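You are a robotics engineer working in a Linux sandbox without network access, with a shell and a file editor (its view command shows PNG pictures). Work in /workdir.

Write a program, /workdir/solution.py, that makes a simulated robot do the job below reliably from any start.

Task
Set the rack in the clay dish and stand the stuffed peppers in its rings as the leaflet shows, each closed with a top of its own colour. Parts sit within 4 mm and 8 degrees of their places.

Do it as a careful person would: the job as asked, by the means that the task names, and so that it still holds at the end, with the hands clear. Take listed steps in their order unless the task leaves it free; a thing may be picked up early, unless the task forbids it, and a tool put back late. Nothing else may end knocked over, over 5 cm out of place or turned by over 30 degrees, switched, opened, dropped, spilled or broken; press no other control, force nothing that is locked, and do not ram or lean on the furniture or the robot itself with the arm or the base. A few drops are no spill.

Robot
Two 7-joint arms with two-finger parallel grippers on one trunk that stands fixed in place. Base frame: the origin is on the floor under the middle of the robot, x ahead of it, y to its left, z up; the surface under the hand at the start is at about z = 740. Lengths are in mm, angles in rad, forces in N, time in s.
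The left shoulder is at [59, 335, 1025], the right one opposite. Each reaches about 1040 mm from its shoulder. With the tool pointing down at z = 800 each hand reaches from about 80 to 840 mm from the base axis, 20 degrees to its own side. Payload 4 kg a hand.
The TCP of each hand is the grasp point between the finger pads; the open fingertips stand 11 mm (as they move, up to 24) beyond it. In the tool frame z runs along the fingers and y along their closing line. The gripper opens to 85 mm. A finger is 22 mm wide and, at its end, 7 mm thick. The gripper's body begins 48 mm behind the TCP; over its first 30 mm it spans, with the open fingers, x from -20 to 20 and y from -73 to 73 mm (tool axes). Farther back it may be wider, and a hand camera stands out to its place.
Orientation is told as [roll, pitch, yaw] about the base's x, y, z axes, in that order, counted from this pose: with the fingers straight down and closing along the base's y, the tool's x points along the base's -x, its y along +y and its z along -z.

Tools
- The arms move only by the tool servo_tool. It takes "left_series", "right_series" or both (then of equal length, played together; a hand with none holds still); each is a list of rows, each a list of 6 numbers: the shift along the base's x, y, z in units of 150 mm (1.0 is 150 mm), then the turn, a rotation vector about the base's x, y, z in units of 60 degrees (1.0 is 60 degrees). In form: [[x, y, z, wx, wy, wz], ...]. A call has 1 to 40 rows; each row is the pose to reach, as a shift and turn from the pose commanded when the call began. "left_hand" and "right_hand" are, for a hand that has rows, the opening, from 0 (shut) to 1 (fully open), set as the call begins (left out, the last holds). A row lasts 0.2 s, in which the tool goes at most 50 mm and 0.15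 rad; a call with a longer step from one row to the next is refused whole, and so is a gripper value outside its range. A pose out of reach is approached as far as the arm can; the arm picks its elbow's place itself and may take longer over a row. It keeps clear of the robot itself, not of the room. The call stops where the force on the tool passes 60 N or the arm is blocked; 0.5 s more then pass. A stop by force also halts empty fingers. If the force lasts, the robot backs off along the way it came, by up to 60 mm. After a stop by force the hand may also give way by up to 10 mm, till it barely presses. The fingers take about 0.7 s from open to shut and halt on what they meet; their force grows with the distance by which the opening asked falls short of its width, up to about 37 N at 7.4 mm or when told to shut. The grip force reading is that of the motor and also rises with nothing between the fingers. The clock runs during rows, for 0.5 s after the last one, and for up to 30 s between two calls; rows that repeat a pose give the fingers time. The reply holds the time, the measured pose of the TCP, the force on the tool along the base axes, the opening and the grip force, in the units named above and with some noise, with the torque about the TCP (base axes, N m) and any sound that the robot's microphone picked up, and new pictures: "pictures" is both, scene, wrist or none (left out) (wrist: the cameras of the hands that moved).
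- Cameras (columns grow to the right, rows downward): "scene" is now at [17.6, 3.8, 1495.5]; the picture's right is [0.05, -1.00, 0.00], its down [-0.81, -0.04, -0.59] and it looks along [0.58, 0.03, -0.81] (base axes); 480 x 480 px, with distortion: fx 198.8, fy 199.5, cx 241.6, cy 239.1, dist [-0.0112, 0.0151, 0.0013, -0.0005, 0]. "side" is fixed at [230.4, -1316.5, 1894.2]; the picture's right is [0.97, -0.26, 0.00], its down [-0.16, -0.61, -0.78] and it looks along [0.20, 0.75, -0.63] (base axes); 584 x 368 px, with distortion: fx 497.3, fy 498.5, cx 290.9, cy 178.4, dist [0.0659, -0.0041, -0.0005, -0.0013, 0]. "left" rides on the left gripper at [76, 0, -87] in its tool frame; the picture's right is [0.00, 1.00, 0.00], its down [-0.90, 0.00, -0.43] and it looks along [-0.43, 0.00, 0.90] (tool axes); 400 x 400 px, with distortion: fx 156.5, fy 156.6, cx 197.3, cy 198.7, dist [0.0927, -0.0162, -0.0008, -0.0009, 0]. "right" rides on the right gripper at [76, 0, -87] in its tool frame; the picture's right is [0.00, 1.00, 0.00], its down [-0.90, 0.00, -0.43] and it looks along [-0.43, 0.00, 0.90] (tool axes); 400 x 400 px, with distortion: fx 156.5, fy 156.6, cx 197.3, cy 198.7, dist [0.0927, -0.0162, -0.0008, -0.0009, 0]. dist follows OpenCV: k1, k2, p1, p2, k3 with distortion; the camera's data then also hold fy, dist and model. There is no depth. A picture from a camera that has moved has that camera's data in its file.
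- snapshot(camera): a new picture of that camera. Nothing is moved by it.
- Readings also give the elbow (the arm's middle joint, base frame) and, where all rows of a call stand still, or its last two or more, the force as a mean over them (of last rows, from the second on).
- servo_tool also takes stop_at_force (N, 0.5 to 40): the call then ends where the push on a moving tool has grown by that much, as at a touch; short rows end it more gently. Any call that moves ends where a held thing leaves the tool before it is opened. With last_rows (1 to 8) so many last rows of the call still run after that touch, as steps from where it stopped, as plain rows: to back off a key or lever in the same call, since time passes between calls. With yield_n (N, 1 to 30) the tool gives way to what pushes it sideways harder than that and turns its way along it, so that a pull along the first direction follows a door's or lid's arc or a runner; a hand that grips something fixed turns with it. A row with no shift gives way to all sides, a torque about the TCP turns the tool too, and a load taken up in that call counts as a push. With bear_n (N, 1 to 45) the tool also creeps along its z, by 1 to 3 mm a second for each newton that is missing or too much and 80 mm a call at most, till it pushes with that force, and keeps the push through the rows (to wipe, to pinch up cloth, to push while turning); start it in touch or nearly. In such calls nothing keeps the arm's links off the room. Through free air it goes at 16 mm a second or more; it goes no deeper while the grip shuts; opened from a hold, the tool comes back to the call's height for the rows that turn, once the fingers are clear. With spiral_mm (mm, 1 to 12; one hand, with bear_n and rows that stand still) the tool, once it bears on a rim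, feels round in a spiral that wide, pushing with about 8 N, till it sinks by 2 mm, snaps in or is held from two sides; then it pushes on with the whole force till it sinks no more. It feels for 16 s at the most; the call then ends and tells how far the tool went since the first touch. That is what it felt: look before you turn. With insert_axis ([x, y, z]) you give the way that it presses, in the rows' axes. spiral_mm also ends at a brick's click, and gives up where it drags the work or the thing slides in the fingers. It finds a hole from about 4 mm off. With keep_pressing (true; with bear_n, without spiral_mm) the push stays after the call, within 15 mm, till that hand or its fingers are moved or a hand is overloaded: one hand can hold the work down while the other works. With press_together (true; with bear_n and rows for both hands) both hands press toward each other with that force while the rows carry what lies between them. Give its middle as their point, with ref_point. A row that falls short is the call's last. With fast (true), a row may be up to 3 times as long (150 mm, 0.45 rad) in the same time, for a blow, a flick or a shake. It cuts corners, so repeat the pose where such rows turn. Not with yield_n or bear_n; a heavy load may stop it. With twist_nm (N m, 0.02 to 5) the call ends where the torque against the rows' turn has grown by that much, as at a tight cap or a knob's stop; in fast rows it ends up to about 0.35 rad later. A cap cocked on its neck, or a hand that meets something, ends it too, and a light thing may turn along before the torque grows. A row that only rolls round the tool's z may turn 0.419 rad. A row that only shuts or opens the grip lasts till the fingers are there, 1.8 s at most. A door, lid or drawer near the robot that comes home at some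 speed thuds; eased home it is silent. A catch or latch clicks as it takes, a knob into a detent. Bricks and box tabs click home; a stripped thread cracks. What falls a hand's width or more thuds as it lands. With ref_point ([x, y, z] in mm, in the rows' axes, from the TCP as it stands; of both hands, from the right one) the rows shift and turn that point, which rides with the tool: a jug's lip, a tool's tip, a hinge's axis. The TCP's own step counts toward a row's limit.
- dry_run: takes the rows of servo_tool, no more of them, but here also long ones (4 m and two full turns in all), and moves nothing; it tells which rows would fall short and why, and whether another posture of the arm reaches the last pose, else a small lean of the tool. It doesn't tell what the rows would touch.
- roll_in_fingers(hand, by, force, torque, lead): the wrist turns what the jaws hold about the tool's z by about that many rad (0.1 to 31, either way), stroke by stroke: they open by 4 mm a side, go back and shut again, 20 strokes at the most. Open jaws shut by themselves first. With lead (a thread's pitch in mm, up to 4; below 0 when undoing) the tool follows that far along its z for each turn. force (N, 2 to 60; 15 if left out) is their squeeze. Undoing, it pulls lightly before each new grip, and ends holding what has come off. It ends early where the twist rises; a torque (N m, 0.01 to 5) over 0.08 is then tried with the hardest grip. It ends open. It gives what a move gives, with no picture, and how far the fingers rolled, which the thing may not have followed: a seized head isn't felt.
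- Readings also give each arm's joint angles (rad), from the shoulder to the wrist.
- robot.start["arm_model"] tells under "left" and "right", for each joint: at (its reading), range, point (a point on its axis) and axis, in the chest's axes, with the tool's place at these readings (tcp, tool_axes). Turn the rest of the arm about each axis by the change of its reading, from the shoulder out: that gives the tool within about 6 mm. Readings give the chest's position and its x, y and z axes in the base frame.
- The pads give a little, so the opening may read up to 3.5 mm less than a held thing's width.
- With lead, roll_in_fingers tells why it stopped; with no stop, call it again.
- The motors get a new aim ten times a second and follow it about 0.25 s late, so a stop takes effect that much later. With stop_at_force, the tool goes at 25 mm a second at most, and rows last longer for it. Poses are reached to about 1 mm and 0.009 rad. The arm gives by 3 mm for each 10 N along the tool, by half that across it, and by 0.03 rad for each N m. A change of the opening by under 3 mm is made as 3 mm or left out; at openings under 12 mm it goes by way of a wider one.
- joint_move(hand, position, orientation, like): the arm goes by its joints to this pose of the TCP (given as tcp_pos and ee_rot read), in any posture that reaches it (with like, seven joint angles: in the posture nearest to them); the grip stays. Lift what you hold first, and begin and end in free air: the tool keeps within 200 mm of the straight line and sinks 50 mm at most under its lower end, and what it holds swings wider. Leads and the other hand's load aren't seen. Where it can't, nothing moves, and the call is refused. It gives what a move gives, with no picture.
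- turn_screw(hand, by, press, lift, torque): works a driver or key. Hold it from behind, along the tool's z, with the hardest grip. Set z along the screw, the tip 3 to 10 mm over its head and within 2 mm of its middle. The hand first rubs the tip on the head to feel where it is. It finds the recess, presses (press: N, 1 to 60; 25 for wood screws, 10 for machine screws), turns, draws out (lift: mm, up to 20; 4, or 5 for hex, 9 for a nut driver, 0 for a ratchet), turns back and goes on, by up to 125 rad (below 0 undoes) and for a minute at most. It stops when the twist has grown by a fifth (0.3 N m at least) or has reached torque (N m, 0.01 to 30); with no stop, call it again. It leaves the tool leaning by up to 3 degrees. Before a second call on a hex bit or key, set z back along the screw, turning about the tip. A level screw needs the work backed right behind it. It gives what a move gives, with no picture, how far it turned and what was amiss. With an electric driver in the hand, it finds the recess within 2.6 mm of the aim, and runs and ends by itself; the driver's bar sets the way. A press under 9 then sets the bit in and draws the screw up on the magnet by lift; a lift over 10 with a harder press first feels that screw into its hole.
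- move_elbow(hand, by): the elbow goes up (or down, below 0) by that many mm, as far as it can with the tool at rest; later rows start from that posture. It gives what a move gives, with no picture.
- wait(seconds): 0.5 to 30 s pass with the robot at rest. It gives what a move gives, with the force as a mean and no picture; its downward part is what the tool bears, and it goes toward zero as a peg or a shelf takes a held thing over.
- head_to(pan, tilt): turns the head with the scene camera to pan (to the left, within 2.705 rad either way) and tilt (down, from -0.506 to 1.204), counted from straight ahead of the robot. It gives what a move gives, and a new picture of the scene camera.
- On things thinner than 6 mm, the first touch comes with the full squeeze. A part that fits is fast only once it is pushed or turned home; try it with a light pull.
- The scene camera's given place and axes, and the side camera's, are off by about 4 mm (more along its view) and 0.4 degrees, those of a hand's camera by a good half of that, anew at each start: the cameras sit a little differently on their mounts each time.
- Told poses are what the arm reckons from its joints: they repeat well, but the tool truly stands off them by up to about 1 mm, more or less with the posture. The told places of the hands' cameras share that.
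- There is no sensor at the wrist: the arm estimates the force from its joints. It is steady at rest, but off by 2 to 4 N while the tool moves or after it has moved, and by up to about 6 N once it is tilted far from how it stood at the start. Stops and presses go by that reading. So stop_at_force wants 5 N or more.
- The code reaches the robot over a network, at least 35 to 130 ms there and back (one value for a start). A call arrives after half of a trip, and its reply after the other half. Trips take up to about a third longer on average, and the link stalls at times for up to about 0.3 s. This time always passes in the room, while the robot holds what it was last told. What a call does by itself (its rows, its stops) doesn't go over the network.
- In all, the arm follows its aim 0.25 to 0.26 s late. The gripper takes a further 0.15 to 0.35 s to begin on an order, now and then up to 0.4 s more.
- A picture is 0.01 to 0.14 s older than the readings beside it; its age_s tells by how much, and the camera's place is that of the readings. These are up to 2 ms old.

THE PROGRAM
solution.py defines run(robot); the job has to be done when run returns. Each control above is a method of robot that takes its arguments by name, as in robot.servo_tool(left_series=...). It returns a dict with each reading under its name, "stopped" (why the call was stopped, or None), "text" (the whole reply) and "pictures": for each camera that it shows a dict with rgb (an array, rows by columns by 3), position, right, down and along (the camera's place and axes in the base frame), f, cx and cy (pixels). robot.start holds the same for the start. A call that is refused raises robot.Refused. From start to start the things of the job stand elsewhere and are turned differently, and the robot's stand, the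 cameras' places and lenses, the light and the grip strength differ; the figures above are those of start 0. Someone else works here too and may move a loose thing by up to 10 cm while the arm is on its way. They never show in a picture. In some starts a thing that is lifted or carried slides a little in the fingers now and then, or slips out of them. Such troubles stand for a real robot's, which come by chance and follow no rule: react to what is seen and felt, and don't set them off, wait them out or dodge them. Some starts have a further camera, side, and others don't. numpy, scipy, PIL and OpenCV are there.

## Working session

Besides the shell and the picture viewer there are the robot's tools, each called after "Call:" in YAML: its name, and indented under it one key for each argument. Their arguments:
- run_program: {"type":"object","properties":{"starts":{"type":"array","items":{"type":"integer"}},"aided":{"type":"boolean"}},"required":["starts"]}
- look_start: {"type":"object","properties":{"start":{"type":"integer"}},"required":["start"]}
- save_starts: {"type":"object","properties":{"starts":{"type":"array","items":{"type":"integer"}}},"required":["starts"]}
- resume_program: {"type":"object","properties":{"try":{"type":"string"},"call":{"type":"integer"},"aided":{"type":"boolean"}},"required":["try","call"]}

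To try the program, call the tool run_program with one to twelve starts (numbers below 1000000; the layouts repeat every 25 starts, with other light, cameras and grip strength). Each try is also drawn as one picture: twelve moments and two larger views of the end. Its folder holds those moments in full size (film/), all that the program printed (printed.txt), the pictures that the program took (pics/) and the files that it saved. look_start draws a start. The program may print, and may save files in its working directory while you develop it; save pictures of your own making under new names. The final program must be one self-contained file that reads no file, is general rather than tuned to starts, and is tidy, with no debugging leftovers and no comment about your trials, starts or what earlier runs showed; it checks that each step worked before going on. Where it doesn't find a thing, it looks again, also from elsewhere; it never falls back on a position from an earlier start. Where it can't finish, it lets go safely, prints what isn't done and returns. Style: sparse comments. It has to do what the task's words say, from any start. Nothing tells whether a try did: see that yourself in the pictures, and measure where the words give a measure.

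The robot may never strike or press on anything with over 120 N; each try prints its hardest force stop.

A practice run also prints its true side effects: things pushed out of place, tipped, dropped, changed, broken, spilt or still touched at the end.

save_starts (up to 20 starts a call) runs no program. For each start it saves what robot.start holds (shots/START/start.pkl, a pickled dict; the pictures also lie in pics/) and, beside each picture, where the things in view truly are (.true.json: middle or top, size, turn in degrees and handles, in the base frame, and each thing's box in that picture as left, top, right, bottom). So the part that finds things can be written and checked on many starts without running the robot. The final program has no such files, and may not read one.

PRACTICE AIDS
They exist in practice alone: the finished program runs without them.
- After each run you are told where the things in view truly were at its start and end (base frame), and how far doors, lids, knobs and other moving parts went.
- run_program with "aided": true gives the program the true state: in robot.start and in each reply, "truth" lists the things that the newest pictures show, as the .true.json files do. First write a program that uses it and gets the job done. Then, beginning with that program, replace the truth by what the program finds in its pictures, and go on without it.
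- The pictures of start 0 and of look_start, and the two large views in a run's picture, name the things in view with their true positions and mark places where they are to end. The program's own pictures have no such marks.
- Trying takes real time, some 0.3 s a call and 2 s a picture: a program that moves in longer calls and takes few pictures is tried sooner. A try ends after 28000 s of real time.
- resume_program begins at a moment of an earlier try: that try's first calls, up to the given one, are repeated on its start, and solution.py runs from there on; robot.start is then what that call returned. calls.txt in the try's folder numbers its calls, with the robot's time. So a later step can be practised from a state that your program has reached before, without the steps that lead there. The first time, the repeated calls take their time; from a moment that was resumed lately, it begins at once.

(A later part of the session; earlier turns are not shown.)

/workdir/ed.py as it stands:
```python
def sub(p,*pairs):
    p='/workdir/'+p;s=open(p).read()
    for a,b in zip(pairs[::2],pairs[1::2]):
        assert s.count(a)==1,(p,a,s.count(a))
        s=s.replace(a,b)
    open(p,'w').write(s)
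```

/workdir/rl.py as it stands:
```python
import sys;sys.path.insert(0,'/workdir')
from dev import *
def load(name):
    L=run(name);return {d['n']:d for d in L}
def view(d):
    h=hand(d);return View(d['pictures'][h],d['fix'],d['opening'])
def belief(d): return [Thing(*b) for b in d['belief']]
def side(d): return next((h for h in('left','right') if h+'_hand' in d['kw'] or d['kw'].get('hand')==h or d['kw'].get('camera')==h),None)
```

Call:
run_program:
  starts: [2,3,5,7,9,10]
  aided: true

```text
start 2: the program ran to its end; ended at 1401 s after 946 calls; force stops 0; side effects: none; picture: runs/014_start2/film.png
truly, at the start (base frame, mm): clay dish middle [650.0, 75.0, 772.0], turned -90.0 degrees; pepper rack middle [733.0, 363.0, 790.0], turned -90.0 degrees; stuffed yellow pepper middle [643.0, -210.0, 782.0], turned -90.0 degrees; yellow pepper top middle [557.0, 266.0, 769.0], turned 81.0 degrees; stuffed red pepper middle [654.0, -96.0, 782.0], turned -94.0 degrees; red pepper top middle [597.0, -380.0, 757.0], turned 96.0 degrees; stuffed red pepper middle [769.0, -332.0, 782.0], turned -1.0 degrees; red pepper top middle [502.0, 348.0, 762.0], turned 68.0 degrees; stuffed green pepper middle [725.0, -125.0, 782.0], turned 21.0 degrees; green pepper top middle [502.0, -278.0, 760.0], turned -46.0 degrees; stuffed green pepper middle [685.0, -329.0, 782.0], turned -170.0 degrees; green pepper top middle [475.0, -188.0, 757.0], turned -21.0 degrees; stuffed green pepper middle [705.0, -239.0, 782.0], turned 1.0 degrees; green pepper top middle [505.0, 471.0, 763.0], turned 87.0 degrees; stuffed green pepper middle [831.0, -217.0, 782.0], turned -16.0 degrees; green pepper top middle [792.0, -80.0, 769.0], turned -7.0 degrees
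truly, at the end (base frame, mm): clay dish middle [650.0, 75.0, 772.0], turned -90.0 degrees; pepper rack middle [651.0, 74.0, 797.0], turned -90.0 degrees; stuffed yellow pepper middle [652.0, 73.0, 789.0], turned -132.0 degrees; yellow pepper top middle [652.0, 73.0, 830.0], turned -28.0 degrees; stuffed red pepper middle [651.0, 143.0, 789.0], turned 48.0 degrees; red pepper top middle [597.0, -380.0, 757.0], turned 96.0 degrees; stuffed red pepper middle [674.0, -131.0, 775.0], turned -45.0 degrees; red pepper top middle [651.0, 142.0, 830.0], turned 97.0 degrees; stuffed green pepper middle [592.0, 107.0, 789.0], turned 36.0 degrees; green pepper top middle [593.0, 41.0, 830.0], turned -29.0 degrees; stuffed green pepper middle [711.0, 40.0, 789.0], turned -115.0 degrees; green pepper top middle [593.0, 108.0, 830.0], turned -84.0 degrees; stuffed green pepper middle [593.0, 41.0, 789.0], turned 21.0 degrees; green pepper top middle [505.0, 471.0, 762.0], turned 87.0 degrees; stuffed green pepper middle [729.0, -80.0, 775.0], turned 87.0 degrees; green pepper top middle [711.0, 39.0, 830.0], turned 99.0 degrees
Looking again: the right arm did not get there.
Looking again: the right arm did not get there.
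Looking again: the right arm did not get there.
Looking again: the green pepper cannot be reached.
Not done: stand a red pepper in ring 3.
Not done: stand a green pepper in ring 7.
Not done: close the red pepper in ring 3.
Not done: close the green pepper in ring 7.

start 3: the program ran to its end; ended at 719 s after 486 calls; force stops 0; side effects: none; picture: runs/014_start3/film.png
truly, at the start (base frame, mm): clay dish middle [650.0, 75.0, 772.0], turned -90.0 degrees; pepper rack middle [733.0, 363.0, 790.0], turned -90.0 degrees; stuffed yellow pepper middle [645.0, -109.0, 782.0], turned 75.0 degrees; yellow pepper top middle [506.0, 452.0, 763.0], turned -26.0 degrees; stuffed red pepper middle [838.0, -305.0, 782.0], turned -97.0 degrees; red pepper top middle [539.0, -311.0, 769.0], turned 169.0 degrees; stuffed red pepper middle [725.0, -295.0, 782.0], turned -16.0 degrees; red pepper top middle [487.0, 257.0, 757.0], turned -33.0 degrees; stuffed green pepper middle [725.0, -125.0, 782.0], turned 21.0 degrees; green pepper top middle [630.0, -390.0, 757.0], turned 12.0 degrees; stuffed green pepper middle [643.0, -295.0, 782.0], turned 58.0 degrees; green pepper top middle [475.0, 56.0, 757.0], turned 90.0 degrees; stuffed green pepper middle [725.0, -210.0, 782.0], turned 95.0 degrees; green pepper top middle [535.0, 356.0, 769.0], turned 142.0 degrees; stuffed green pepper middle [809.0, -168.0, 782.0], turned -144.0 degrees; green pepper top middle [816.0, -93.0, 769.0], turned 107.0 degrees
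truly, at the end (base frame, mm): clay dish middle [650.0, 75.0, 772.0], turned -90.0 degrees; pepper rack middle [652.0, 74.0, 797.0], turned -90.0 degrees; stuffed yellow pepper middle [652.0, 73.0, 789.0], turned 145.0 degrees; yellow pepper top middle [652.0, 73.0, 830.0], turned -134.0 degrees; stuffed red pepper middle [652.0, 7.0, 789.0], turned -12.0 degrees; red pepper top middle [652.0, 6.0, 830.0], turned 117.0 degrees; stuffed red pepper middle [652.0, 143.0, 789.0], turned 108.0 degrees; red pepper top middle [653.0, 143.0, 830.0], turned -41.0 degrees; stuffed green pepper middle [593.0, 108.0, 789.0], turned 12.0 degrees; green pepper top middle [710.0, 107.0, 830.0], turned -24.0 degrees; stuffed green pepper middle [711.0, 109.0, 789.0], turned 135.0 degrees; green pepper top middle [593.0, 109.0, 830.0], turned 111.0 degrees; stuffed green pepper middle [595.0, 39.0, 789.0], turned 62.0 degrees; green pepper top middle [712.0, 41.0, 830.0], turned 30.0 degrees; stuffed green pepper middle [712.0, 40.0, 789.0], turned -148.0 degrees; green pepper top middle [595.0, 37.0, 830.0], turned -178.0 degrees

start 5: the program ran to its end; ended at 1204 s after 795 calls; force stops 0; side effects: none; picture: runs/014_start5/film.png
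truly, at the start (base frame, mm): clay dish middle [705.0, 60.0, 772.0], turned -177.0 degrees; pepper rack middle [783.0, 313.0, 790.0], turned -90.0 degrees; stuffed yellow pepper middle [693.0, -260.0, 782.0], turned -90.0 degrees; yellow pepper top middle [611.0, 401.0, 769.0], turned 111.0 degrees; stuffed red pepper middle [691.0, -157.0, 782.0], turned 36.0 degrees; red pepper top middle [537.0, -195.0, 757.0], turned -135.0 degrees; stuffed red pepper middle [775.0, -345.0, 782.0], turned -16.0 degrees; red pepper top middle [539.0, 408.0, 757.0], turned -23.0 degrees; stuffed green pepper middle [775.0, -259.0, 782.0], turned 125.0 degrees; green pepper top middle [573.0, -299.0, 769.0], turned -80.0 degrees; stuffed green pepper middle [855.0, -373.0, 782.0], turned -12.0 degrees; green pepper top middle [552.0, -401.0, 757.0], turned 8.0 degrees; stuffed green pepper middle [699.0, -431.0, 762.0], turned -166.0 degrees; green pepper top middle [551.0, 268.0, 762.0], turned 7.0 degrees; stuffed green pepper middle [857.0, -260.0, 782.0], turned 132.0 degrees; green pepper top middle [849.0, -189.0, 769.0], turned -3.0 degrees
truly, at the end (base frame, mm): clay dish middle [705.0, 60.0, 772.0], turned -177.0 degrees; pepper rack middle [707.0, 63.0, 797.0], turned -177.0 degrees; stuffed yellow pepper middle [706.0, 63.0, 789.0], turned -30.0 degrees; yellow pepper top middle [705.0, 62.0, 830.0], turned 10.0 degrees; stuffed red pepper middle [775.0, 66.0, 789.0], turned 90.0 degrees; red pepper top middle [774.0, 65.0, 830.0], turned 145.0 degrees; stuffed red pepper middle [639.0, 59.0, 789.0], turned -20.0 degrees; red pepper top middle [639.0, 57.0, 830.0], turned -122.0 degrees; stuffed green pepper middle [737.0, 124.0, 789.0], turned -137.0 degrees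; green pepper top middle [677.0, 3.0, 830.0], turned -118.0 degrees; stuffed green pepper middle [676.0, 3.0, 789.0], turned 79.0 degrees; green pepper top middle [744.0, 7.0, 830.0], turned -45.0 degrees; stuffed green pepper middle [744.0, 6.0, 789.0], turned -60.0 degrees; green pepper top middle [736.0, 125.0, 830.0], turned -85.0 degrees; stuffed green pepper middle [669.0, 121.0, 789.0], turned -168.0 degrees; green pepper top middle [670.0, 119.0, 830.0], turned 21.0 degrees
Looking again: the left arm did not get there.
Looking again: the green pepper has moved.
Looking again: the green pepper is not held as it should be.
Looking again: the green pepper has moved.
Looking again: the green pepper has moved.
Looking again: the right arm did not get there.
Looking again: the red top has moved.

start 7: the program ran to its end; ended at 442 s after 253 calls; force stops 0; side effects: none; picture: runs/014_start7/film.png
truly, at the start (base frame, mm): clay dish middle [650.0, 75.0, 772.0], turned -90.0 degrees; pepper rack middle [782.0, 409.0, 784.0], turned -179.0 degrees; stuffed yellow pepper middle [643.0, -210.0, 782.0], turned -90.0 degrees; yellow pepper top middle [535.0, 333.0, 769.0], turned -54.0 degrees; stuffed red pepper middle [643.0, -125.0, 782.0], turned -53.0 degrees; red pepper top middle [532.0, -354.0, 763.0], turned 168.0 degrees; stuffed red pepper middle [719.0, -326.0, 782.0], turned -89.0 degrees; red pepper top middle [469.0, 245.0, 757.0], turned 15.0 degrees; stuffed green pepper middle [821.0, -326.0, 782.0], turned 5.0 degrees; green pepper top middle [481.0, -60.0, 757.0], turned -63.0 degrees; stuffed green pepper middle [643.0, -295.0, 782.0], turned 58.0 degrees; green pepper top middle [488.0, -249.0, 757.0], turned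 37.0 degrees; stuffed green pepper middle [725.0, -210.0, 782.0], turned 95.0 degrees; green pepper top middle [491.0, 447.0, 757.0], turned -161.0 degrees; stuffed green pepper middle [839.0, -253.0, 782.0], turned -123.0 degrees; green pepper top middle [813.0, -153.0, 769.0], turned -31.0 degrees
truly, at the end (base frame, mm): clay dish middle [650.0, 75.0, 772.0], turned -90.0 degrees; pepper rack middle [782.0, 409.0, 784.0], turned -179.0 degrees; stuffed yellow pepper middle [643.0, -210.0, 782.0], turned -90.0 degrees; yellow pepper top middle [535.0, 333.0, 769.0], turned -54.0 degrees; stuffed red pepper middle [643.0, -125.0, 782.0], turned -53.0 degrees; red pepper top middle [532.0, -354.0, 763.0], turned 168.0 degrees; stuffed red pepper middle [719.0, -326.0, 782.0], turned -89.0 degrees; red pepper top middle [469.0, 245.0, 757.0], turned 15.0 degrees; stuffed green pepper middle [821.0, -326.0, 782.0], turned 5.0 degrees; green pepper top middle [481.0, -60.0, 757.0], turned -63.0 degrees; stuffed green pepper middle [643.0, -295.0, 782.0], turned 58.0 degrees; green pepper top middle [488.0, -249.0, 757.0], turned 37.0 degrees; stuffed green pepper middle [725.0, -210.0, 782.0], turned 95.0 degrees; green pepper top middle [491.0, 447.0, 757.0], turned -161.0 degrees; stuffed green pepper middle [839.0, -253.0, 782.0], turned -123.0 degrees; green pepper top middle [813.0, -153.0, 769.0], turned -31.0 degrees
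Looking again: the wire rack has moved.
Looking again: the wire rack has moved.
Looking again: the wire rack has moved.
Looking again: the wire rack has moved.
Looking again: the wire rack has moved.
Looking again: the wire rack has moved.
Looking again: the wire rack has moved.
Looking again: the wire rack has moved.
Not done: set the rack in the dish.

start 9: the program ran to its end; ended at 745 s after 505 calls; force stops 0; side effects: none; picture: runs/014_start9/film.png
truly, at the start (base frame, mm): clay dish middle [650.0, 175.0, 772.0], turned -90.0 degrees; pepper rack middle [733.0, 463.0, 790.0], turned -90.0 degrees; stuffed yellow pepper middle [817.0, -208.0, 782.0], turned -69.0 degrees; yellow pepper top middle [491.0, 327.0, 757.0], turned 71.0 degrees; stuffed red pepper middle [648.0, -98.0, 782.0], turned 174.0 degrees; red pepper top middle [499.0, -194.0, 760.0], turned -152.0 degrees; stuffed red pepper middle [734.0, -211.0, 782.0], turned -147.0 degrees; red pepper top middle [598.0, 448.0, 769.0], turned -14.0 degrees; stuffed green pepper middle [716.0, -42.0, 782.0], turned -94.0 degrees; green pepper top middle [477.0, 47.0, 757.0], turned 126.0 degrees; stuffed green pepper middle [643.0, -195.0, 782.0], turned 58.0 degrees; green pepper top middle [476.0, -83.0, 757.0], turned 121.0 degrees; stuffed green pepper middle [725.0, -110.0, 782.0], turned 95.0 degrees; green pepper top middle [525.0, 550.0, 769.0], turned 145.0 degrees; stuffed green pepper middle [807.0, -110.0, 782.0], turned 132.0 degrees; green pepper top middle [807.0, -25.0, 769.0], turned -132.0 degrees
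truly, at the end (base frame, mm): clay dish middle [650.0, 175.0, 772.0], turned -90.0 degrees; pepper rack middle [652.0, 174.0, 797.0], turned -90.0 degrees; stuffed yellow pepper middle [653.0, 175.0, 789.0], turned -92.0 degrees; yellow pepper top middle [652.0, 177.0, 830.0], turned 61.0 degrees; stuffed red pepper middle [651.0, 242.0, 789.0], turned -81.0 degrees; red pepper top middle [654.0, 105.0, 830.0], turned -138.0 degrees; stuffed red pepper middle [653.0, 106.0, 789.0], turned 173.0 degrees; red pepper top middle [650.0, 243.0, 830.0], turned -70.0 degrees; stuffed green pepper middle [594.0, 208.0, 789.0], turned -116.0 degrees; green pepper top middle [595.0, 208.0, 830.0], turned -148.0 degrees; stuffed green pepper middle [711.0, 208.0, 789.0], turned 123.0 degrees; green pepper top middle [594.0, 140.0, 830.0], turned 152.0 degrees; stuffed green pepper middle [593.0, 140.0, 789.0], turned 101.0 degrees; green pepper top middle [712.0, 209.0, 830.0], turned 33.0 degrees; stuffed green pepper middle [711.0, 140.0, 789.0], turned 151.0 degrees; green pepper top middle [712.0, 140.0, 830.0], turned -165.0 degrees
Looking again: the yellow pepper does not stand in its ring.

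start 10: the program ran to its end; ended at 1182 s after 783 calls; force stops 0; side effects: none; picture: runs/014_start10/film.png
truly, at the start (base frame, mm): clay dish middle [673.0, -32.0, 772.0], turned -8.0 degrees; pepper rack middle [747.0, 284.0, 790.0], turned 89.0 degrees; stuffed yellow pepper middle [643.0, -310.0, 782.0], turned -90.0 degrees; yellow pepper top middle [558.0, 266.0, 769.0], turned 37.0 degrees; stuffed red pepper middle [643.0, -225.0, 782.0], turned -53.0 degrees; red pepper top middle [500.0, -420.0, 760.0], turned 15.0 degrees; stuffed red pepper middle [771.0, -401.0, 782.0], turned 44.0 degrees; red pepper top middle [496.0, 189.0, 757.0], turned 63.0 degrees; stuffed green pepper middle [725.0, -225.0, 782.0], turned 21.0 degrees; green pepper top middle [483.0, -196.0, 757.0], turned -104.0 degrees; stuffed green pepper middle [643.0, -395.0, 782.0], turned 58.0 degrees; green pepper top middle [612.0, -478.0, 757.0], turned -152.0 degrees; stuffed green pepper middle [725.0, -310.0, 782.0], turned 95.0 degrees; green pepper top middle [503.0, 349.0, 762.0], turned -115.0 degrees; stuffed green pepper middle [807.0, -310.0, 782.0], turned 132.0 degrees; green pepper top middle [801.0, -195.0, 769.0], turned -180.0 degrees
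truly, at the end (base frame, mm): clay dish middle [673.0, -32.0, 772.0], turned -8.0 degrees; pepper rack middle [674.0, -32.0, 797.0], turned -8.0 degrees; stuffed yellow pepper middle [673.0, -33.0, 789.0], turned -61.0 degrees; yellow pepper top middle [673.0, -34.0, 830.0], turned -66.0 degrees; stuffed red pepper middle [741.0, -42.0, 789.0], turned -9.0 degrees; red pepper top middle [605.0, -21.0, 833.0], turned 111.0 degrees; stuffed red pepper middle [605.0, -23.0, 789.0], turned 37.0 degrees; red pepper top middle [740.0, -42.0, 830.0], turned -30.0 degrees; stuffed green pepper middle [716.0, 21.0, 789.0], turned 92.0 degrees; green pepper top middle [648.0, 31.0, 830.0], turned 1.0 degrees; stuffed green pepper middle [698.0, -95.0, 789.0], turned 67.0 degrees; green pepper top middle [630.0, -87.0, 830.0], turned -90.0 degrees; stuffed green pepper middle [648.0, 31.0, 789.0], turned 171.0 degrees; green pepper top middle [697.0, -96.0, 830.0], turned -125.0 degrees; stuffed green pepper middle [631.0, -85.0, 789.0], turned -163.0 degrees; green pepper top middle [715.0, 23.0, 833.0], turned -144.0 degrees
Looking again: the left arm did not get there.
Looking again: the green pepper is not where it was.
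Looking again: the left arm did not get there.
Looking again: the left arm did not get there.
Looking again: the left arm did not get there.
Looking again: the left arm did not get there.
Looking again: the left arm did not get there.
Looking again: the right arm did not get there.
```

```bash
cd /workdir
python ev.py 014; for s in 2 5 10; do echo "--- $s"; grep -B2 "SETBACK" runs/014_start$s/log.txt | grep -v "^--" | cut -c1-140; done
```

```text
014_start7 rack [132.  334.   -6.5] max p-dish 346.3 p-rack 684.8 t-p 553.6 t-dish 299.3 tilt 0.0 z 757.0-769.0 end real 388.55 ['28', '57', '86', '115', '144', '173', '202', '231']
014_start3 rack [ 2.  -1.   6.5] max p-dish 4.6 p-rack 2.4 t-p 2.2 t-dish 5.7 tilt 0.0 z 830.0-830.0 end real 735.09 []
014_start9 rack [ 2.  -1.   6.5] max p-dish 3.5 p-rack 1.4 t-p 2.2 t-dish 4.4 tilt 0.0 z 830.0-830.0 end real 784.28 ['69']
014_start10 rack [1.  0.  6.5] max p-dish 1.3 p-rack 1.7 t-p 2.2 t-dish 2.0 tilt 27.0 z 830.0-833.0 end real 1168.43 ['35', '36', '92', '393', '434', '472', '510', '548', '751']
014_start5 rack [2.  3.  6.5] max p-dish 4.4 p-rack 1.1 t-p 2.2 t-dish 5.0 tilt 0.0 z 830.0-830.0 end real 1213.81 ['35', '36', '251', '293', '334', '374', '418', '551']
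014_start2 rack [ 1.  -1.   6.5] max p-dish 136.4 p-rack 137.4 t-p 1.4 t-dish 135.4 tilt 0.0 z 830.0-830.0 end real 1456.81 ['188', '640', '684', '734']
mean [ 1.61  0.08 -0.02  0.02 -0.03 -0.15  1.58 -0.07] sd [1.04 1.74 0.84 0.69 0.76 1.18 1.51 1.85]
--- 2
  STOPPED 188 servo_tool stopped in row 5 (right hand): the held thing left the tool; the commanded pose is now the measured one
[188] go NOT THERE [702.9 -66.7 910. ] [635.1  19.  911.1]  -0.0001, 1.0]]|head pan, tilt: [0.049, 0.759]|stopped in row 5 (right hand): the
[188] !!! SETBACK the right arm did not get there
  STOPPED 640 servo_tool stopped in row 4 (right hand): the held thing left the tool; the commanded pose is now the measured one
[640] go NOT THERE [ 645.8 -213.8  903.8] [ 647.2 -213.   903.5] 0.0, 0.0, 1.0]]|head pan, tilt: [0.049, 0.759]|stopped in row 4 (right hand
[640] !!! SETBACK the right arm did not get there
  STOPPED 684 servo_tool stopped in row 5 (right hand): the held thing left the tool; the commanded pose is now the measured one
[684] go NOT THERE [ 650.3 -151.9  906.4] [649.9 -69.8 908.6] 0]]|head pan, tilt: [0.049, 0.759]|heard: thud|stopped in row 5 (right hand): 
[684] !!! SETBACK the right arm did not get there
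[734] measure True green pepper at [728. -81. 778.] tilt 85 err [-0.5 -0.6  2.7] true tilt 83
[734] plan inf None None None False
[734] !!! SETBACK the green pepper cannot be reached
--- 5
[34] track 0.89 1 0.89 0.71 clay dish at [705.  59. 772.] tilt 0 err [ 0.  -1.4 -0.2] true tilt 0
[35] go NOT THERE [720.5  89.4 848.6] [719.1  90.  843.3] .491]|chest position: [0.0, -0.1, 1024.9]|chest axes: [[1.0, 0.0, 0.0001], [0.0, 1
[35] !!! SETBACK the left arm did not get there
[36] go NOT THERE [749.5 329.2 842. ] [751.3 328.8 847.6] .363, -2.269]|chest position: [0.2, 0.0, 1024.9]|chest axes: [[1.0, 0.0, -0.0001],
[36] !!! SETBACK the left arm did not get there
[250] feel_to [ 0.  -0.  -0.1] None [2.9, 1.6, 0.7] 66.00 0.00
[251] track FAIL 1 0.54 0.43 green pepper at [ 699. -430.  763.] tilt 87 err [-0.4  1.2  1.1] true tilt 83
[251] !!! SETBACK the green pepper has moved
[293] track FAIL 1 0.39 0.13 green pepper at [ 700. -431.  824.] tilt 43 err [ 0.7 -1.  -2.9] true tilt 83
[293] track FAIL 1 0.17 0.08 green pepper at [ 698. -430.  832.] tilt 131 err [-1.2 -0.   4.8] true tilt 83
[293] !!! SETBACK the green pepper is not held as it should be
[331] plan 12.10 right 35 0.96 False
[334] track FAIL 1 0.39 0.53 green pepper at [ 699. -431.  762.] tilt 96 err [-0.2  0.  -0.4] true tilt 83
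[334] !!! SETBACK the green pepper has moved
[373] feel_to [-0.8  0.5 -0.2] None [1.4, 1.1, 2.5] 66.30 0.00
[374] track FAIL 1 0.60 0.43 green pepper at [ 699. -430.  763.] tilt 87 err [-0.4  1.5  1.2] true tilt 83
[374] !!! SETBACK the green pepper has moved
  STOPPED 418 servo_tool stopped in row 11 (right hand): the held thing left the tool; the commanded pose is now the measured one
[418] go NOT THERE [ 688.2 -202.7  888.4] [ 686.9 -152.2  889.4] .0, 0.0, 1.0]]|head pan, tilt: [0.014, 0.778]|stopped in row 11 (right hand
[418] !!! SETBACK the right arm did not get there
[548] plan 0.35 left 28 0.48 True
[551] track FAIL 1 0.00 0.01 red top at [ 537. -195.  757.] tilt 0 err [ 16.6 -48.9   0.1] true tilt 0
[551] !!! SETBACK the red top has moved
--- 10
[34] track 0.90 1 0.90 0.13 clay dish at [674. -34. 772.] tilt 0 err [ 0.7 -1.9 -0.2] true tilt 0
[35] go NOT THERE [694.1  -7.6 849.9] [693.1  -6.4 844.6] 2, -3.491]|chest position: [-0.2, -0.1, 1024.7]|chest axes: [[1.0, 0.0, 0.0002], [
[35] !!! SETBACK the left arm did not get there
[36] go NOT THERE [715.7 300.7 843.5] [717.1 299.9 848.1] f: [4.538, -2.443]|chest position: [0.0, -0.1, 1024.7]|chest axes: [[1.0, 0.0, 0.0
[36] !!! SETBACK the left arm did not get there
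[92] track 0.79 2 0.72 0.83 yellow pepper at [ 642. -311.  782.] tilt 0 err [-1.2 -0.9  0.3] true tilt 0
[92] measure True yellow pepper at [ 642. -311.  782.] tilt 0 err [-1.2 -0.9  0.3] true tilt 0
[92] !!! SETBACK the green pepper is not where it was
  STOPPED 393 servo_tool stopped in row 2 (left hand): the arm was blocked (hand on the other arm); the commanded pose is now the measured o
[393] go NOT THERE [ 488.9 -408.7  880.8] [ 491.1 -412.6  908.2]  [-0.082, 0.874]|stops so far: 1|stopped in row 2 (left hand): the arm was 
[393] !!! SETBACK the left arm did not get there
[431] plan 2.02 left 28 0.48 True
[434] go NOT THERE [ 483.9 -416.9  874. ] [ 481.  -418.7  877.5] 7]|chest position: [0.0, -0.1, 1024.7]|chest axes: [[1.0, 0.0, 0.0], [0.0, 
[434] !!! SETBACK the left arm did not get there
[469] plan 2.04 left 28 0.48 True
[472] go NOT THERE [ 483.3 -418.3  873.3] [ 480.3 -419.1  877.6] t position: [0.0, -0.2, 1024.7]|chest axes: [[1.0, 0.0, 0.0], [0.0, 1.0, 0.
[472] !!! SETBACK the left arm did not get there
[507] plan 2.03 left 28 0.48 True
[510] go NOT THERE [ 483.  -417.6  872.9] [ 480.8 -418.8  877.5] st position: [0.0, 0.0, 1024.7]|chest axes: [[1.0, 0.0, 0.0], [0.0, 1.0, -0
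[510] !!! SETBACK the left arm did not get there
[545] plan 2.05 left 28 0.48 True
[548] go NOT THERE [ 482.4 -416.7  873.3] [ 480.3 -418.9  877.7] t position: [0.0, -0.1, 1024.7]|chest axes: [[1.0, -0.0001, 0.0], [0.0001, 
[548] !!! SETBACK the left arm did not get there
[749] feel_to [0.6 0.1 5. ] None [2.2, 0.7, 4.3] 9.60 7.00
[751] go NOT THERE [695.3 -96.6 943.9] [696.5 -96.4 948. ] 1]|chest position: [0.0, -0.1, 1024.7]|chest axes: [[1.0, 0.0, 0.0], [0.0, 1.0, 0
[751] !!! SETBACK the right arm did not get there
```

```bash
cd /workdir && ls && wc -l src/*.py zdev.py
```

```text
__pycache__
base.py
calib.pkl
calib_fit.py
data.py
dev.py
ed.py
ev.py
final.py
geo.py
mk.sh
mont.py
p1_old.py
pics
rl.py
runs
shots
solution.py
src
start0
tl.py
zdev.py
   95 src/a_head.py
   91 src/b_shapes.py
  132 src/c1_view.py
  247 src/c2_round.py
   63 src/c3_big.py
  177 src/c4_scene.py
  111 src/d_arm.py
  134 src/e_plan.py
  316 src/f_job.py
   60 zdev.py
 1426 total
```

```bash
cd /workdir && cat src/a_head.py src/b_shapes.py src/c1_view.py
```

```text
"""Sets the wire rack in the clay dish, stands the stuffed peppers in its rings and closes them with their tops.

Lengths are in mm, angles in rad. A pose is a 4 x 4 matrix in the base frame.
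"""
import itertools
from collections import Counter, namedtuple
from functools import partial

import cv2
import numpy as np
from scipy.ndimage import map_coordinates
from scipy.optimize import least_squares
from scipy.spatial.transform import Rotation

UP = np.array([0., 0., 1.])
FLIP = np.diag([1., -1., -1., 1.])
TABLE, BOARD = 740., 752.

# The leaflet's pattern: colour and bearing of the ring from the rack's handles (None: the middle ring).
PATTERN = [('yellow', None), ('red', 0), ('red', 180), ('green', 60), ('green', 120), ('green', 240), ('green', 300)]


# ---------------------------------------------------------------- geometry

def pose(at=(0, 0, 0), turn=(0, 0, 0)):
    T = np.eye(4)
    T[:3, :3] = cv2.Rodrigues(np.array(turn, float))[0]
    T[:3, 3] = at
    return T


def yawed(angle):
    return pose(turn=(0, 0, angle))


def pitched(angle):
    return pose(turn=(0, angle, 0))


def raised(T, height):
    return pose((0, 0, height)) @ T


def apply(T, points):
    return np.asarray(points, float) @ T[:3, :3].T + T[:3, 3]


def inv(T):
    return np.linalg.inv(T)


def norm(v):
    return np.linalg.norm(v, axis=-1)


def unit(v):
    return v / (norm(v)[..., None] + 1e-12)


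def wrap(angle):
    return (angle + np.pi) % (2 * np.pi) - np.pi


def heading(v):
    return np.arctan2(v[1], v[0])


def tilt(T):
    return np.arccos(np.clip(T[2, 2], -1, 1))


def axis_pose(at, axis):
    """The pose with its z along the axis and its y level."""
    return pose(at) @ yawed(heading(axis)) @ pitched(np.arccos(np.clip(axis[2], -1, 1)))


def circle(radius, z, count, at=(0, 0)):
    a = np.arange(count) * 2 * np.pi / count
    return np.stack([at[0] + radius * np.cos(a), at[1] + radius * np.sin(a), np.full(count, float(z))], 1)


def line(a, b, step):
    a, b = np.array(a, float), np.array(b, float)
    return np.linspace(a, b, int(norm(b - a) / step) + 2)


def rounded_box(half_x, half_y, radius, z, step):
    """Points round a rectangle with rounded corners, anticlockwise."""
    arcs = []
    for k, (sx, sy) in enumerate([(1, 1), (-1, 1), (-1, -1), (1, -1)]):
        a = (k + np.linspace(0, 1, 6)) * np.pi / 2
        arcs.append(np.stack([sx * (half_x - radius) + radius * np.cos(a),
                              sy * (half_y - radius) + radius * np.sin(a), np.full(6, float(z))], 1))
    return np.vstack([part for k in range(4) for part in (arcs[k], line(arcs[k][-1], arcs[(k + 1) % 4][0], step)[1:-1])])


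# ---------------------------------------------------------------- shapes, each with its origin in the middle of its foot

def lathe(profile, count=36):
    return np.vstack([circle(radius, z, count) for radius, z in profile])


PEPPER = [(14.5, 0), (17.4, 4), (18.7, 12), (20.1, 21), (22.4, 35), (23.6, 45), (23.5, 51), (22.6, 56.5), (20.6, 60)]
DISC = [(19.3, 6), (20, 7.3), (18.5, 10.5), (15.5, 13), (9, 15)]
PLUG = [(14.5, 0), (15.5, 5)]
CALYX = [(8.3, 15), (7.6, 16.5), (4.5, 20)]
STEM = [(4.3, 19), (4.7, 34.5), (4.3, 35.5)]
TOP_SEAT = 54.
DISH_FLOOR = 7.
RING_HEIGHT, RING_PITCH, RING_RADIUS = 24., 68.4, 25.


def ring_place(bearing):
    if bearing is None:
        return np.zeros(3)
    return RING_PITCH * np.array([np.cos(np.radians(bearing)), np.sin(np.radians(bearing)), 0])


LOOPS = [circle(RING_RADIUS, RING_HEIGHT, 30, ring_place(bearing)) for _, bearing in PATTERN]
LOOPS.append(rounded_box(107, 94.9, 20, RING_HEIGHT, 6))
WIRES = np.vstack(LOOPS)
WIRE_WAYS = np.vstack([unit(np.roll(loop, -1, 0) - np.roll(loop, 1, 0)) for loop in LOOPS])


def rack_hull():
    parts = [WIRES]
    for sx, sy in itertools.product((-1, 1), repeat=2):
        parts.append(line((75 * sx, 96 * sy, 0), (75 * sx, 96 * sy, RING_HEIGHT), 7))
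        parts.append(line((109 * sx, 30 * sy, RING_HEIGHT), (109 * sx, 30 * sy, 69), 5))
    for sx, (dx, dz, _) in itertools.product((-1, 1), circle(7.5, 0, 8)):
        parts.append(line((109 * sx + dx, -27, 69 + dz), (109 * sx + dx, 27, 69 + dz), 6))
    return np.vstack(parts)


def dish_hull():
    parts = [rounded_box(118 - inset, 106 - inset, 20, z, 6) for inset in (0, 6) for z in (0, 14, 28, 40)]
    return np.vstack(parts + [line((x, -33, 40), (x, 33, 40), 6) for x in (-132, -125, 125, 132)])


HULLS = {'pepper': lathe(PEPPER + [(14, 58)], 24), 'top': lathe(PLUG + DISC + STEM, 16), 'rack': rack_hull(), 'dish': dish_hull()}
MIDDLES = {'pepper': 32., 'top': 10., 'rack': RING_HEIGHT, 'dish': 30.}


class Thing:
    def __init__(self, kind, colour, T):
        self.kind, self.colour, self.T = kind, colour, T

    def __str__(self):
        return f'{self.colour} {self.kind}'

    @property
    def middle(self):
        return apply(self.T, (0, 0, MIDDLES[self.kind]))

    @property
    def hull(self):
        return apply(self.T, HULLS[self.kind])


def fingertip(opening):
    """How far the fingertips stand beyond the TCP."""
    return np.sqrt(57.15 ** 2 - (opening / 2 - 5.4) ** 2) - 32.4


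def hand_boxes(opening):
    """The hand as boxes in the tool frame, mirrored in y: rows of low and high x, y and z."""
    t, h = fingertip(opening), opening / 2
    return np.array([[-10, 10, h, h + 6.5, t - 38, t], [-8, 8, h, h + 14, t - 38, t - 7],
                     [-15, 15, h, h + 26, t - 50, t - 37], [-18, 18, h / 2, min(h + 44, 77), t - 66, t - 46],
                     [-20, 20, 0, 60 + h * .4, -95, -48], [-57, 45, 0, 45, -320, -84],
                     [62, 101, 0, 23, -120, -84]]).reshape(-1, 3, 2)


def hand_corners(opening):
    corners = np.array([c for box in hand_boxes(opening) for c in itertools.product(*box)])
    return np.vstack([corners, corners * (1, -1, 1)])


def hand_gap(T, opening, points):
    """The least distance from the hand at pose T to the points."""
    local = apply(inv(T), points)
    local[:, 1] = abs(local[:, 1])
    boxes = hand_boxes(opening)
    outside = np.maximum(boxes[None, :, :, 0] - local[:, None], local[:, None] - boxes[None, :, :, 1]).clip(0)
    return np.sqrt((outside ** 2).sum(2).min(initial=1e4))


# ---------------------------------------------------------------- cameras

# A hand camera's nominal pose in the tool frame; its columns are the picture's right, down and along.
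MOUNT = pose((75.8, 0, -87)) @ pitched(np.radians(-25.5)) @ yawed(np.pi / 2)

# Edges of the fully open gripper against the background, in the tool frame; the background is on their right.
OUTLINE = np.array([
    [8.85, 47.99, 10.95, 8.85, 42.34, 10.95], [7.96, 42.62, 10.95, -4.95, 42.58, 10.96],
    [-10.37, 42.62, 9.48, -10.38, 42.58, -23.47], [7.84, 55.59, -21.05, 7.84, 55.42, .81],
    [13.27, 47.03, -28.55, 13.27, 33.83, -43.46], [10.43, 14.09, -48.31, 10.42, 7.82, -48.33],
    [10.43, 6.3, -48.75, 10.43, .33, -50.31], [8.37, 19.54, -51.31, 8.37, 16.76, -49.98],
    [8.62, 24.05, -56., 8.62, 22.68, -54.24], [7.68, 66.53, -33.4, 7.68, 60.77, -31.23],
    [10.43, 16.42, -52.47, 10.43, 15.16, -49.9]]).reshape(-1, 2, 3)


def project(lens, T, points):
    """Pixels of the points in a camera at pose T; those out of its sight land far outside the picture."""
    local = (np.asarray(points, float) - T[:3, 3]) @ T[:3, :3]
    depth = np.maximum(local[..., 2], 1.)
    x, y = local[..., 0] / depth, local[..., 1] / depth
    k1, k2, p1, p2, k3 = lens.get('dist', np.zeros(5))
    r = np.minimum(x * x + y * y, 3.5)
    gain = 1 + r * (k1 + r * (k2 + r * k3))
    u = x * gain + 2 * p1 * np.clip(x * y, -2, 2) + p2 * (r + 2 * np.minimum(x * x, r))
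    v = y * gain + 2 * p2 * np.clip(x * y, -2, 2) + p1 * (r + 2 * np.minimum(y * y, r))
    return np.stack([u * lens['f'] + lens['cx'], v * lens.get('fy', lens['f']) + lens['cy']], -1).clip(-5e3, 5e3)


def sample(image, pixels):
    flat = np.asarray(pixels, np.float32).reshape(-1, pixels.shape[-2], 2)
    values = cv2.remap(image, flat, None, cv2.INTER_LINEAR, borderMode=cv2.BORDER_CONSTANT)
    return values.reshape(pixels.shape[:-1] + image.shape[2:])


def right_of(tangent):
    return unit(np.stack([-tangent[..., 1], tangent[..., 0]], -1))


def peak(response, steps):
    """Place and height of each row's peak."""
    best = response.argmax(1).clip(3, len(steps) - 4)
    near = response[np.arange(len(best))[:, None], best[:, None] + np.arange(-3, 4)]
    weight = (near - .7 * near[:, 3:4]).clip(0) + 1e-9
    return steps[best] + (steps[1] - steps[0]) * (weight @ np.arange(-3, 4)) / weight.sum(1), near[:, 3]


def calibrate(pictures):
    """How a hand camera truly sits relative to its told pose, from the outline of the open fingers."""
    edges = np.vstack([OUTLINE, OUTLINE[:, ::-1] * (1, -1, 1)])
    points = np.linspace(edges[:, 0], edges[:, 1], 6, axis=1).reshape(-1, 3)
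    ahead = points + .01 * np.repeat(edges[:, 1] - edges[:, 0], 6, 0)
    greys = [cv2.GaussianBlur(p['rgb'].mean(2).astype(np.float32), (0, 0), .7) for p in pictures]

    def mount(x):
        return pose(MOUNT[:3, 3] + x[:3], x[3:6] / 1000) @ pose(-MOUNT[:3, 3]) @ MOUNT

    x = np.zeros(7)
    for window in (12, 6, 3, 3):
        pixels = project(pictures[0], mount(x), points)
        normals = right_of(project(pictures[0], mount(x), ahead) - pixels)
        steps = np.arange(-window, window + .01, .25)
        rays = pixels[:, None] + steps[:, None] * normals[:, None]
        found = []
        for grey in greys:
            dark = sample(grey, rays - 2.5 * normals[:, None]) < 2 * np.median(grey[-40:-10, 180:220]) + 25
            rise = sample(grey, rays + .5 * normals[:, None]) - sample(grey, rays - .5 * normals[:, None])
            found.append(peak(rise * dark, steps))
        shift, strength = np.stack(found, 1)

        def misfit(x):
            off = ((project(pictures[0], mount(x), points) - pixels) * normals).sum(1) + x[6] - shift
            return np.r_[off[strength > 12] * 10 / window, x / (5, 5, 5, 8, 8, 8, 1)]

        x = least_squares(misfit, x, loss='cauchy').x
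    return inv(MOUNT) @ mount(x)


COLOURS = ('red', 'green', 'yellow')


def ramp(value, low, high):
    return np.clip((value - low) / (high - low), 0, 1)


def colour_maps(rgb):
    """How surely each pixel shows a colour in any shade, and each of COLOURS as vividly as a pepper does."""
    r, g, b = np.moveaxis(rgb + 3, -1, 0)
    red = ramp((g + 1.5 * abs(g - b)) / r, .7, .52)
    green = ramp(g / r, .98, 1.1) * ramp(b / g, .85, .72) * ramp(g, 18, 30)
    yellow = ramp((g - b) / r, .33, .46) * ramp(g / r - .25 * ramp(r, 200, 245), .92, .8) * ramp(r, 40, 70)
    olive = ramp(g / r, .82, 1.) * ramp(b / g, .85, .7) * ramp(r, 230, 190)
    stalk = ramp(b / g, .36, .46) * ramp(b / g, .8, .66) * ramp(g / r, .92, 1.04)
    sunlit = ramp(r, 238, 250) * ramp(g, 225, 245) * ramp((g - b) / r, .02, .4)
    hue = (g - b) / np.maximum(r - b, 1)
    clay = ramp(hue, .39, .32) * ramp(hue, .08, .15) * ramp(b / r, .85, .72)
    vivid = [red * ramp(b / r, .56, .42), green * ramp(b / g, .6, .47), yellow * ramp(hue, .48, .55)]
    return dict(red=red, green=green, yellow=np.maximum(yellow, sunlit), olive=olive, stalk=stalk, clay=clay), np.stack(vivid, -1)


def paint(canvas, pixels, value, corner=0):
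    cv2.fillConvexPoly(canvas, np.round((cv2.convexHull(np.float32(pixels)) - corner) * 8).astype(np.int32), value, shift=3)


class View:
    """A hand camera's picture, without the pixels that the hand hides."""

    def __init__(self, picture, correction, opening):
        self.lens = picture
        self.T = np.eye(4)
        self.T[:3] = np.array([picture[key] for key in ('right', 'down', 'along', 'position')]).T
        self.T = self.T @ correction
        self.eye = self.T[:3, 3]
        self.rgb = cv2.GaussianBlur(picture['rgb'].astype(np.float32), (0, 0), .6)
        self.maps, self.vivid = colour_maps(self.rgb)
        self.steel = (self.rgb[..., 2] + 4) / (self.rgb[..., 0] + 8)
        self.glare = self.rgb[..., :2].min(2) > 235
        self.clear = np.pad(np.ones(np.subtract(self.rgb.shape[:2], 4), np.float32), 2)
        for box, mirror in itertools.product(hand_boxes(opening + 1)[:5], (1, -1)):
            corners = np.array(list(itertools.product(*box))) * (1.1, mirror, 1)
            paint(self.clear, project(picture, MOUNT @ correction, corners), 0)

    def project(self, points):
        return project(self.lens, self.T, points)

    def pixel_size(self, point):
        return max((point - self.eye) @ self.T[:3, 2], 30) / self.lens['f']

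    def shows(self, thing):
        """The part of the thing that lies in the picture and clear of the hand."""
        return sample(self.clear, self.project(thing.hull[::5])).mean()
```

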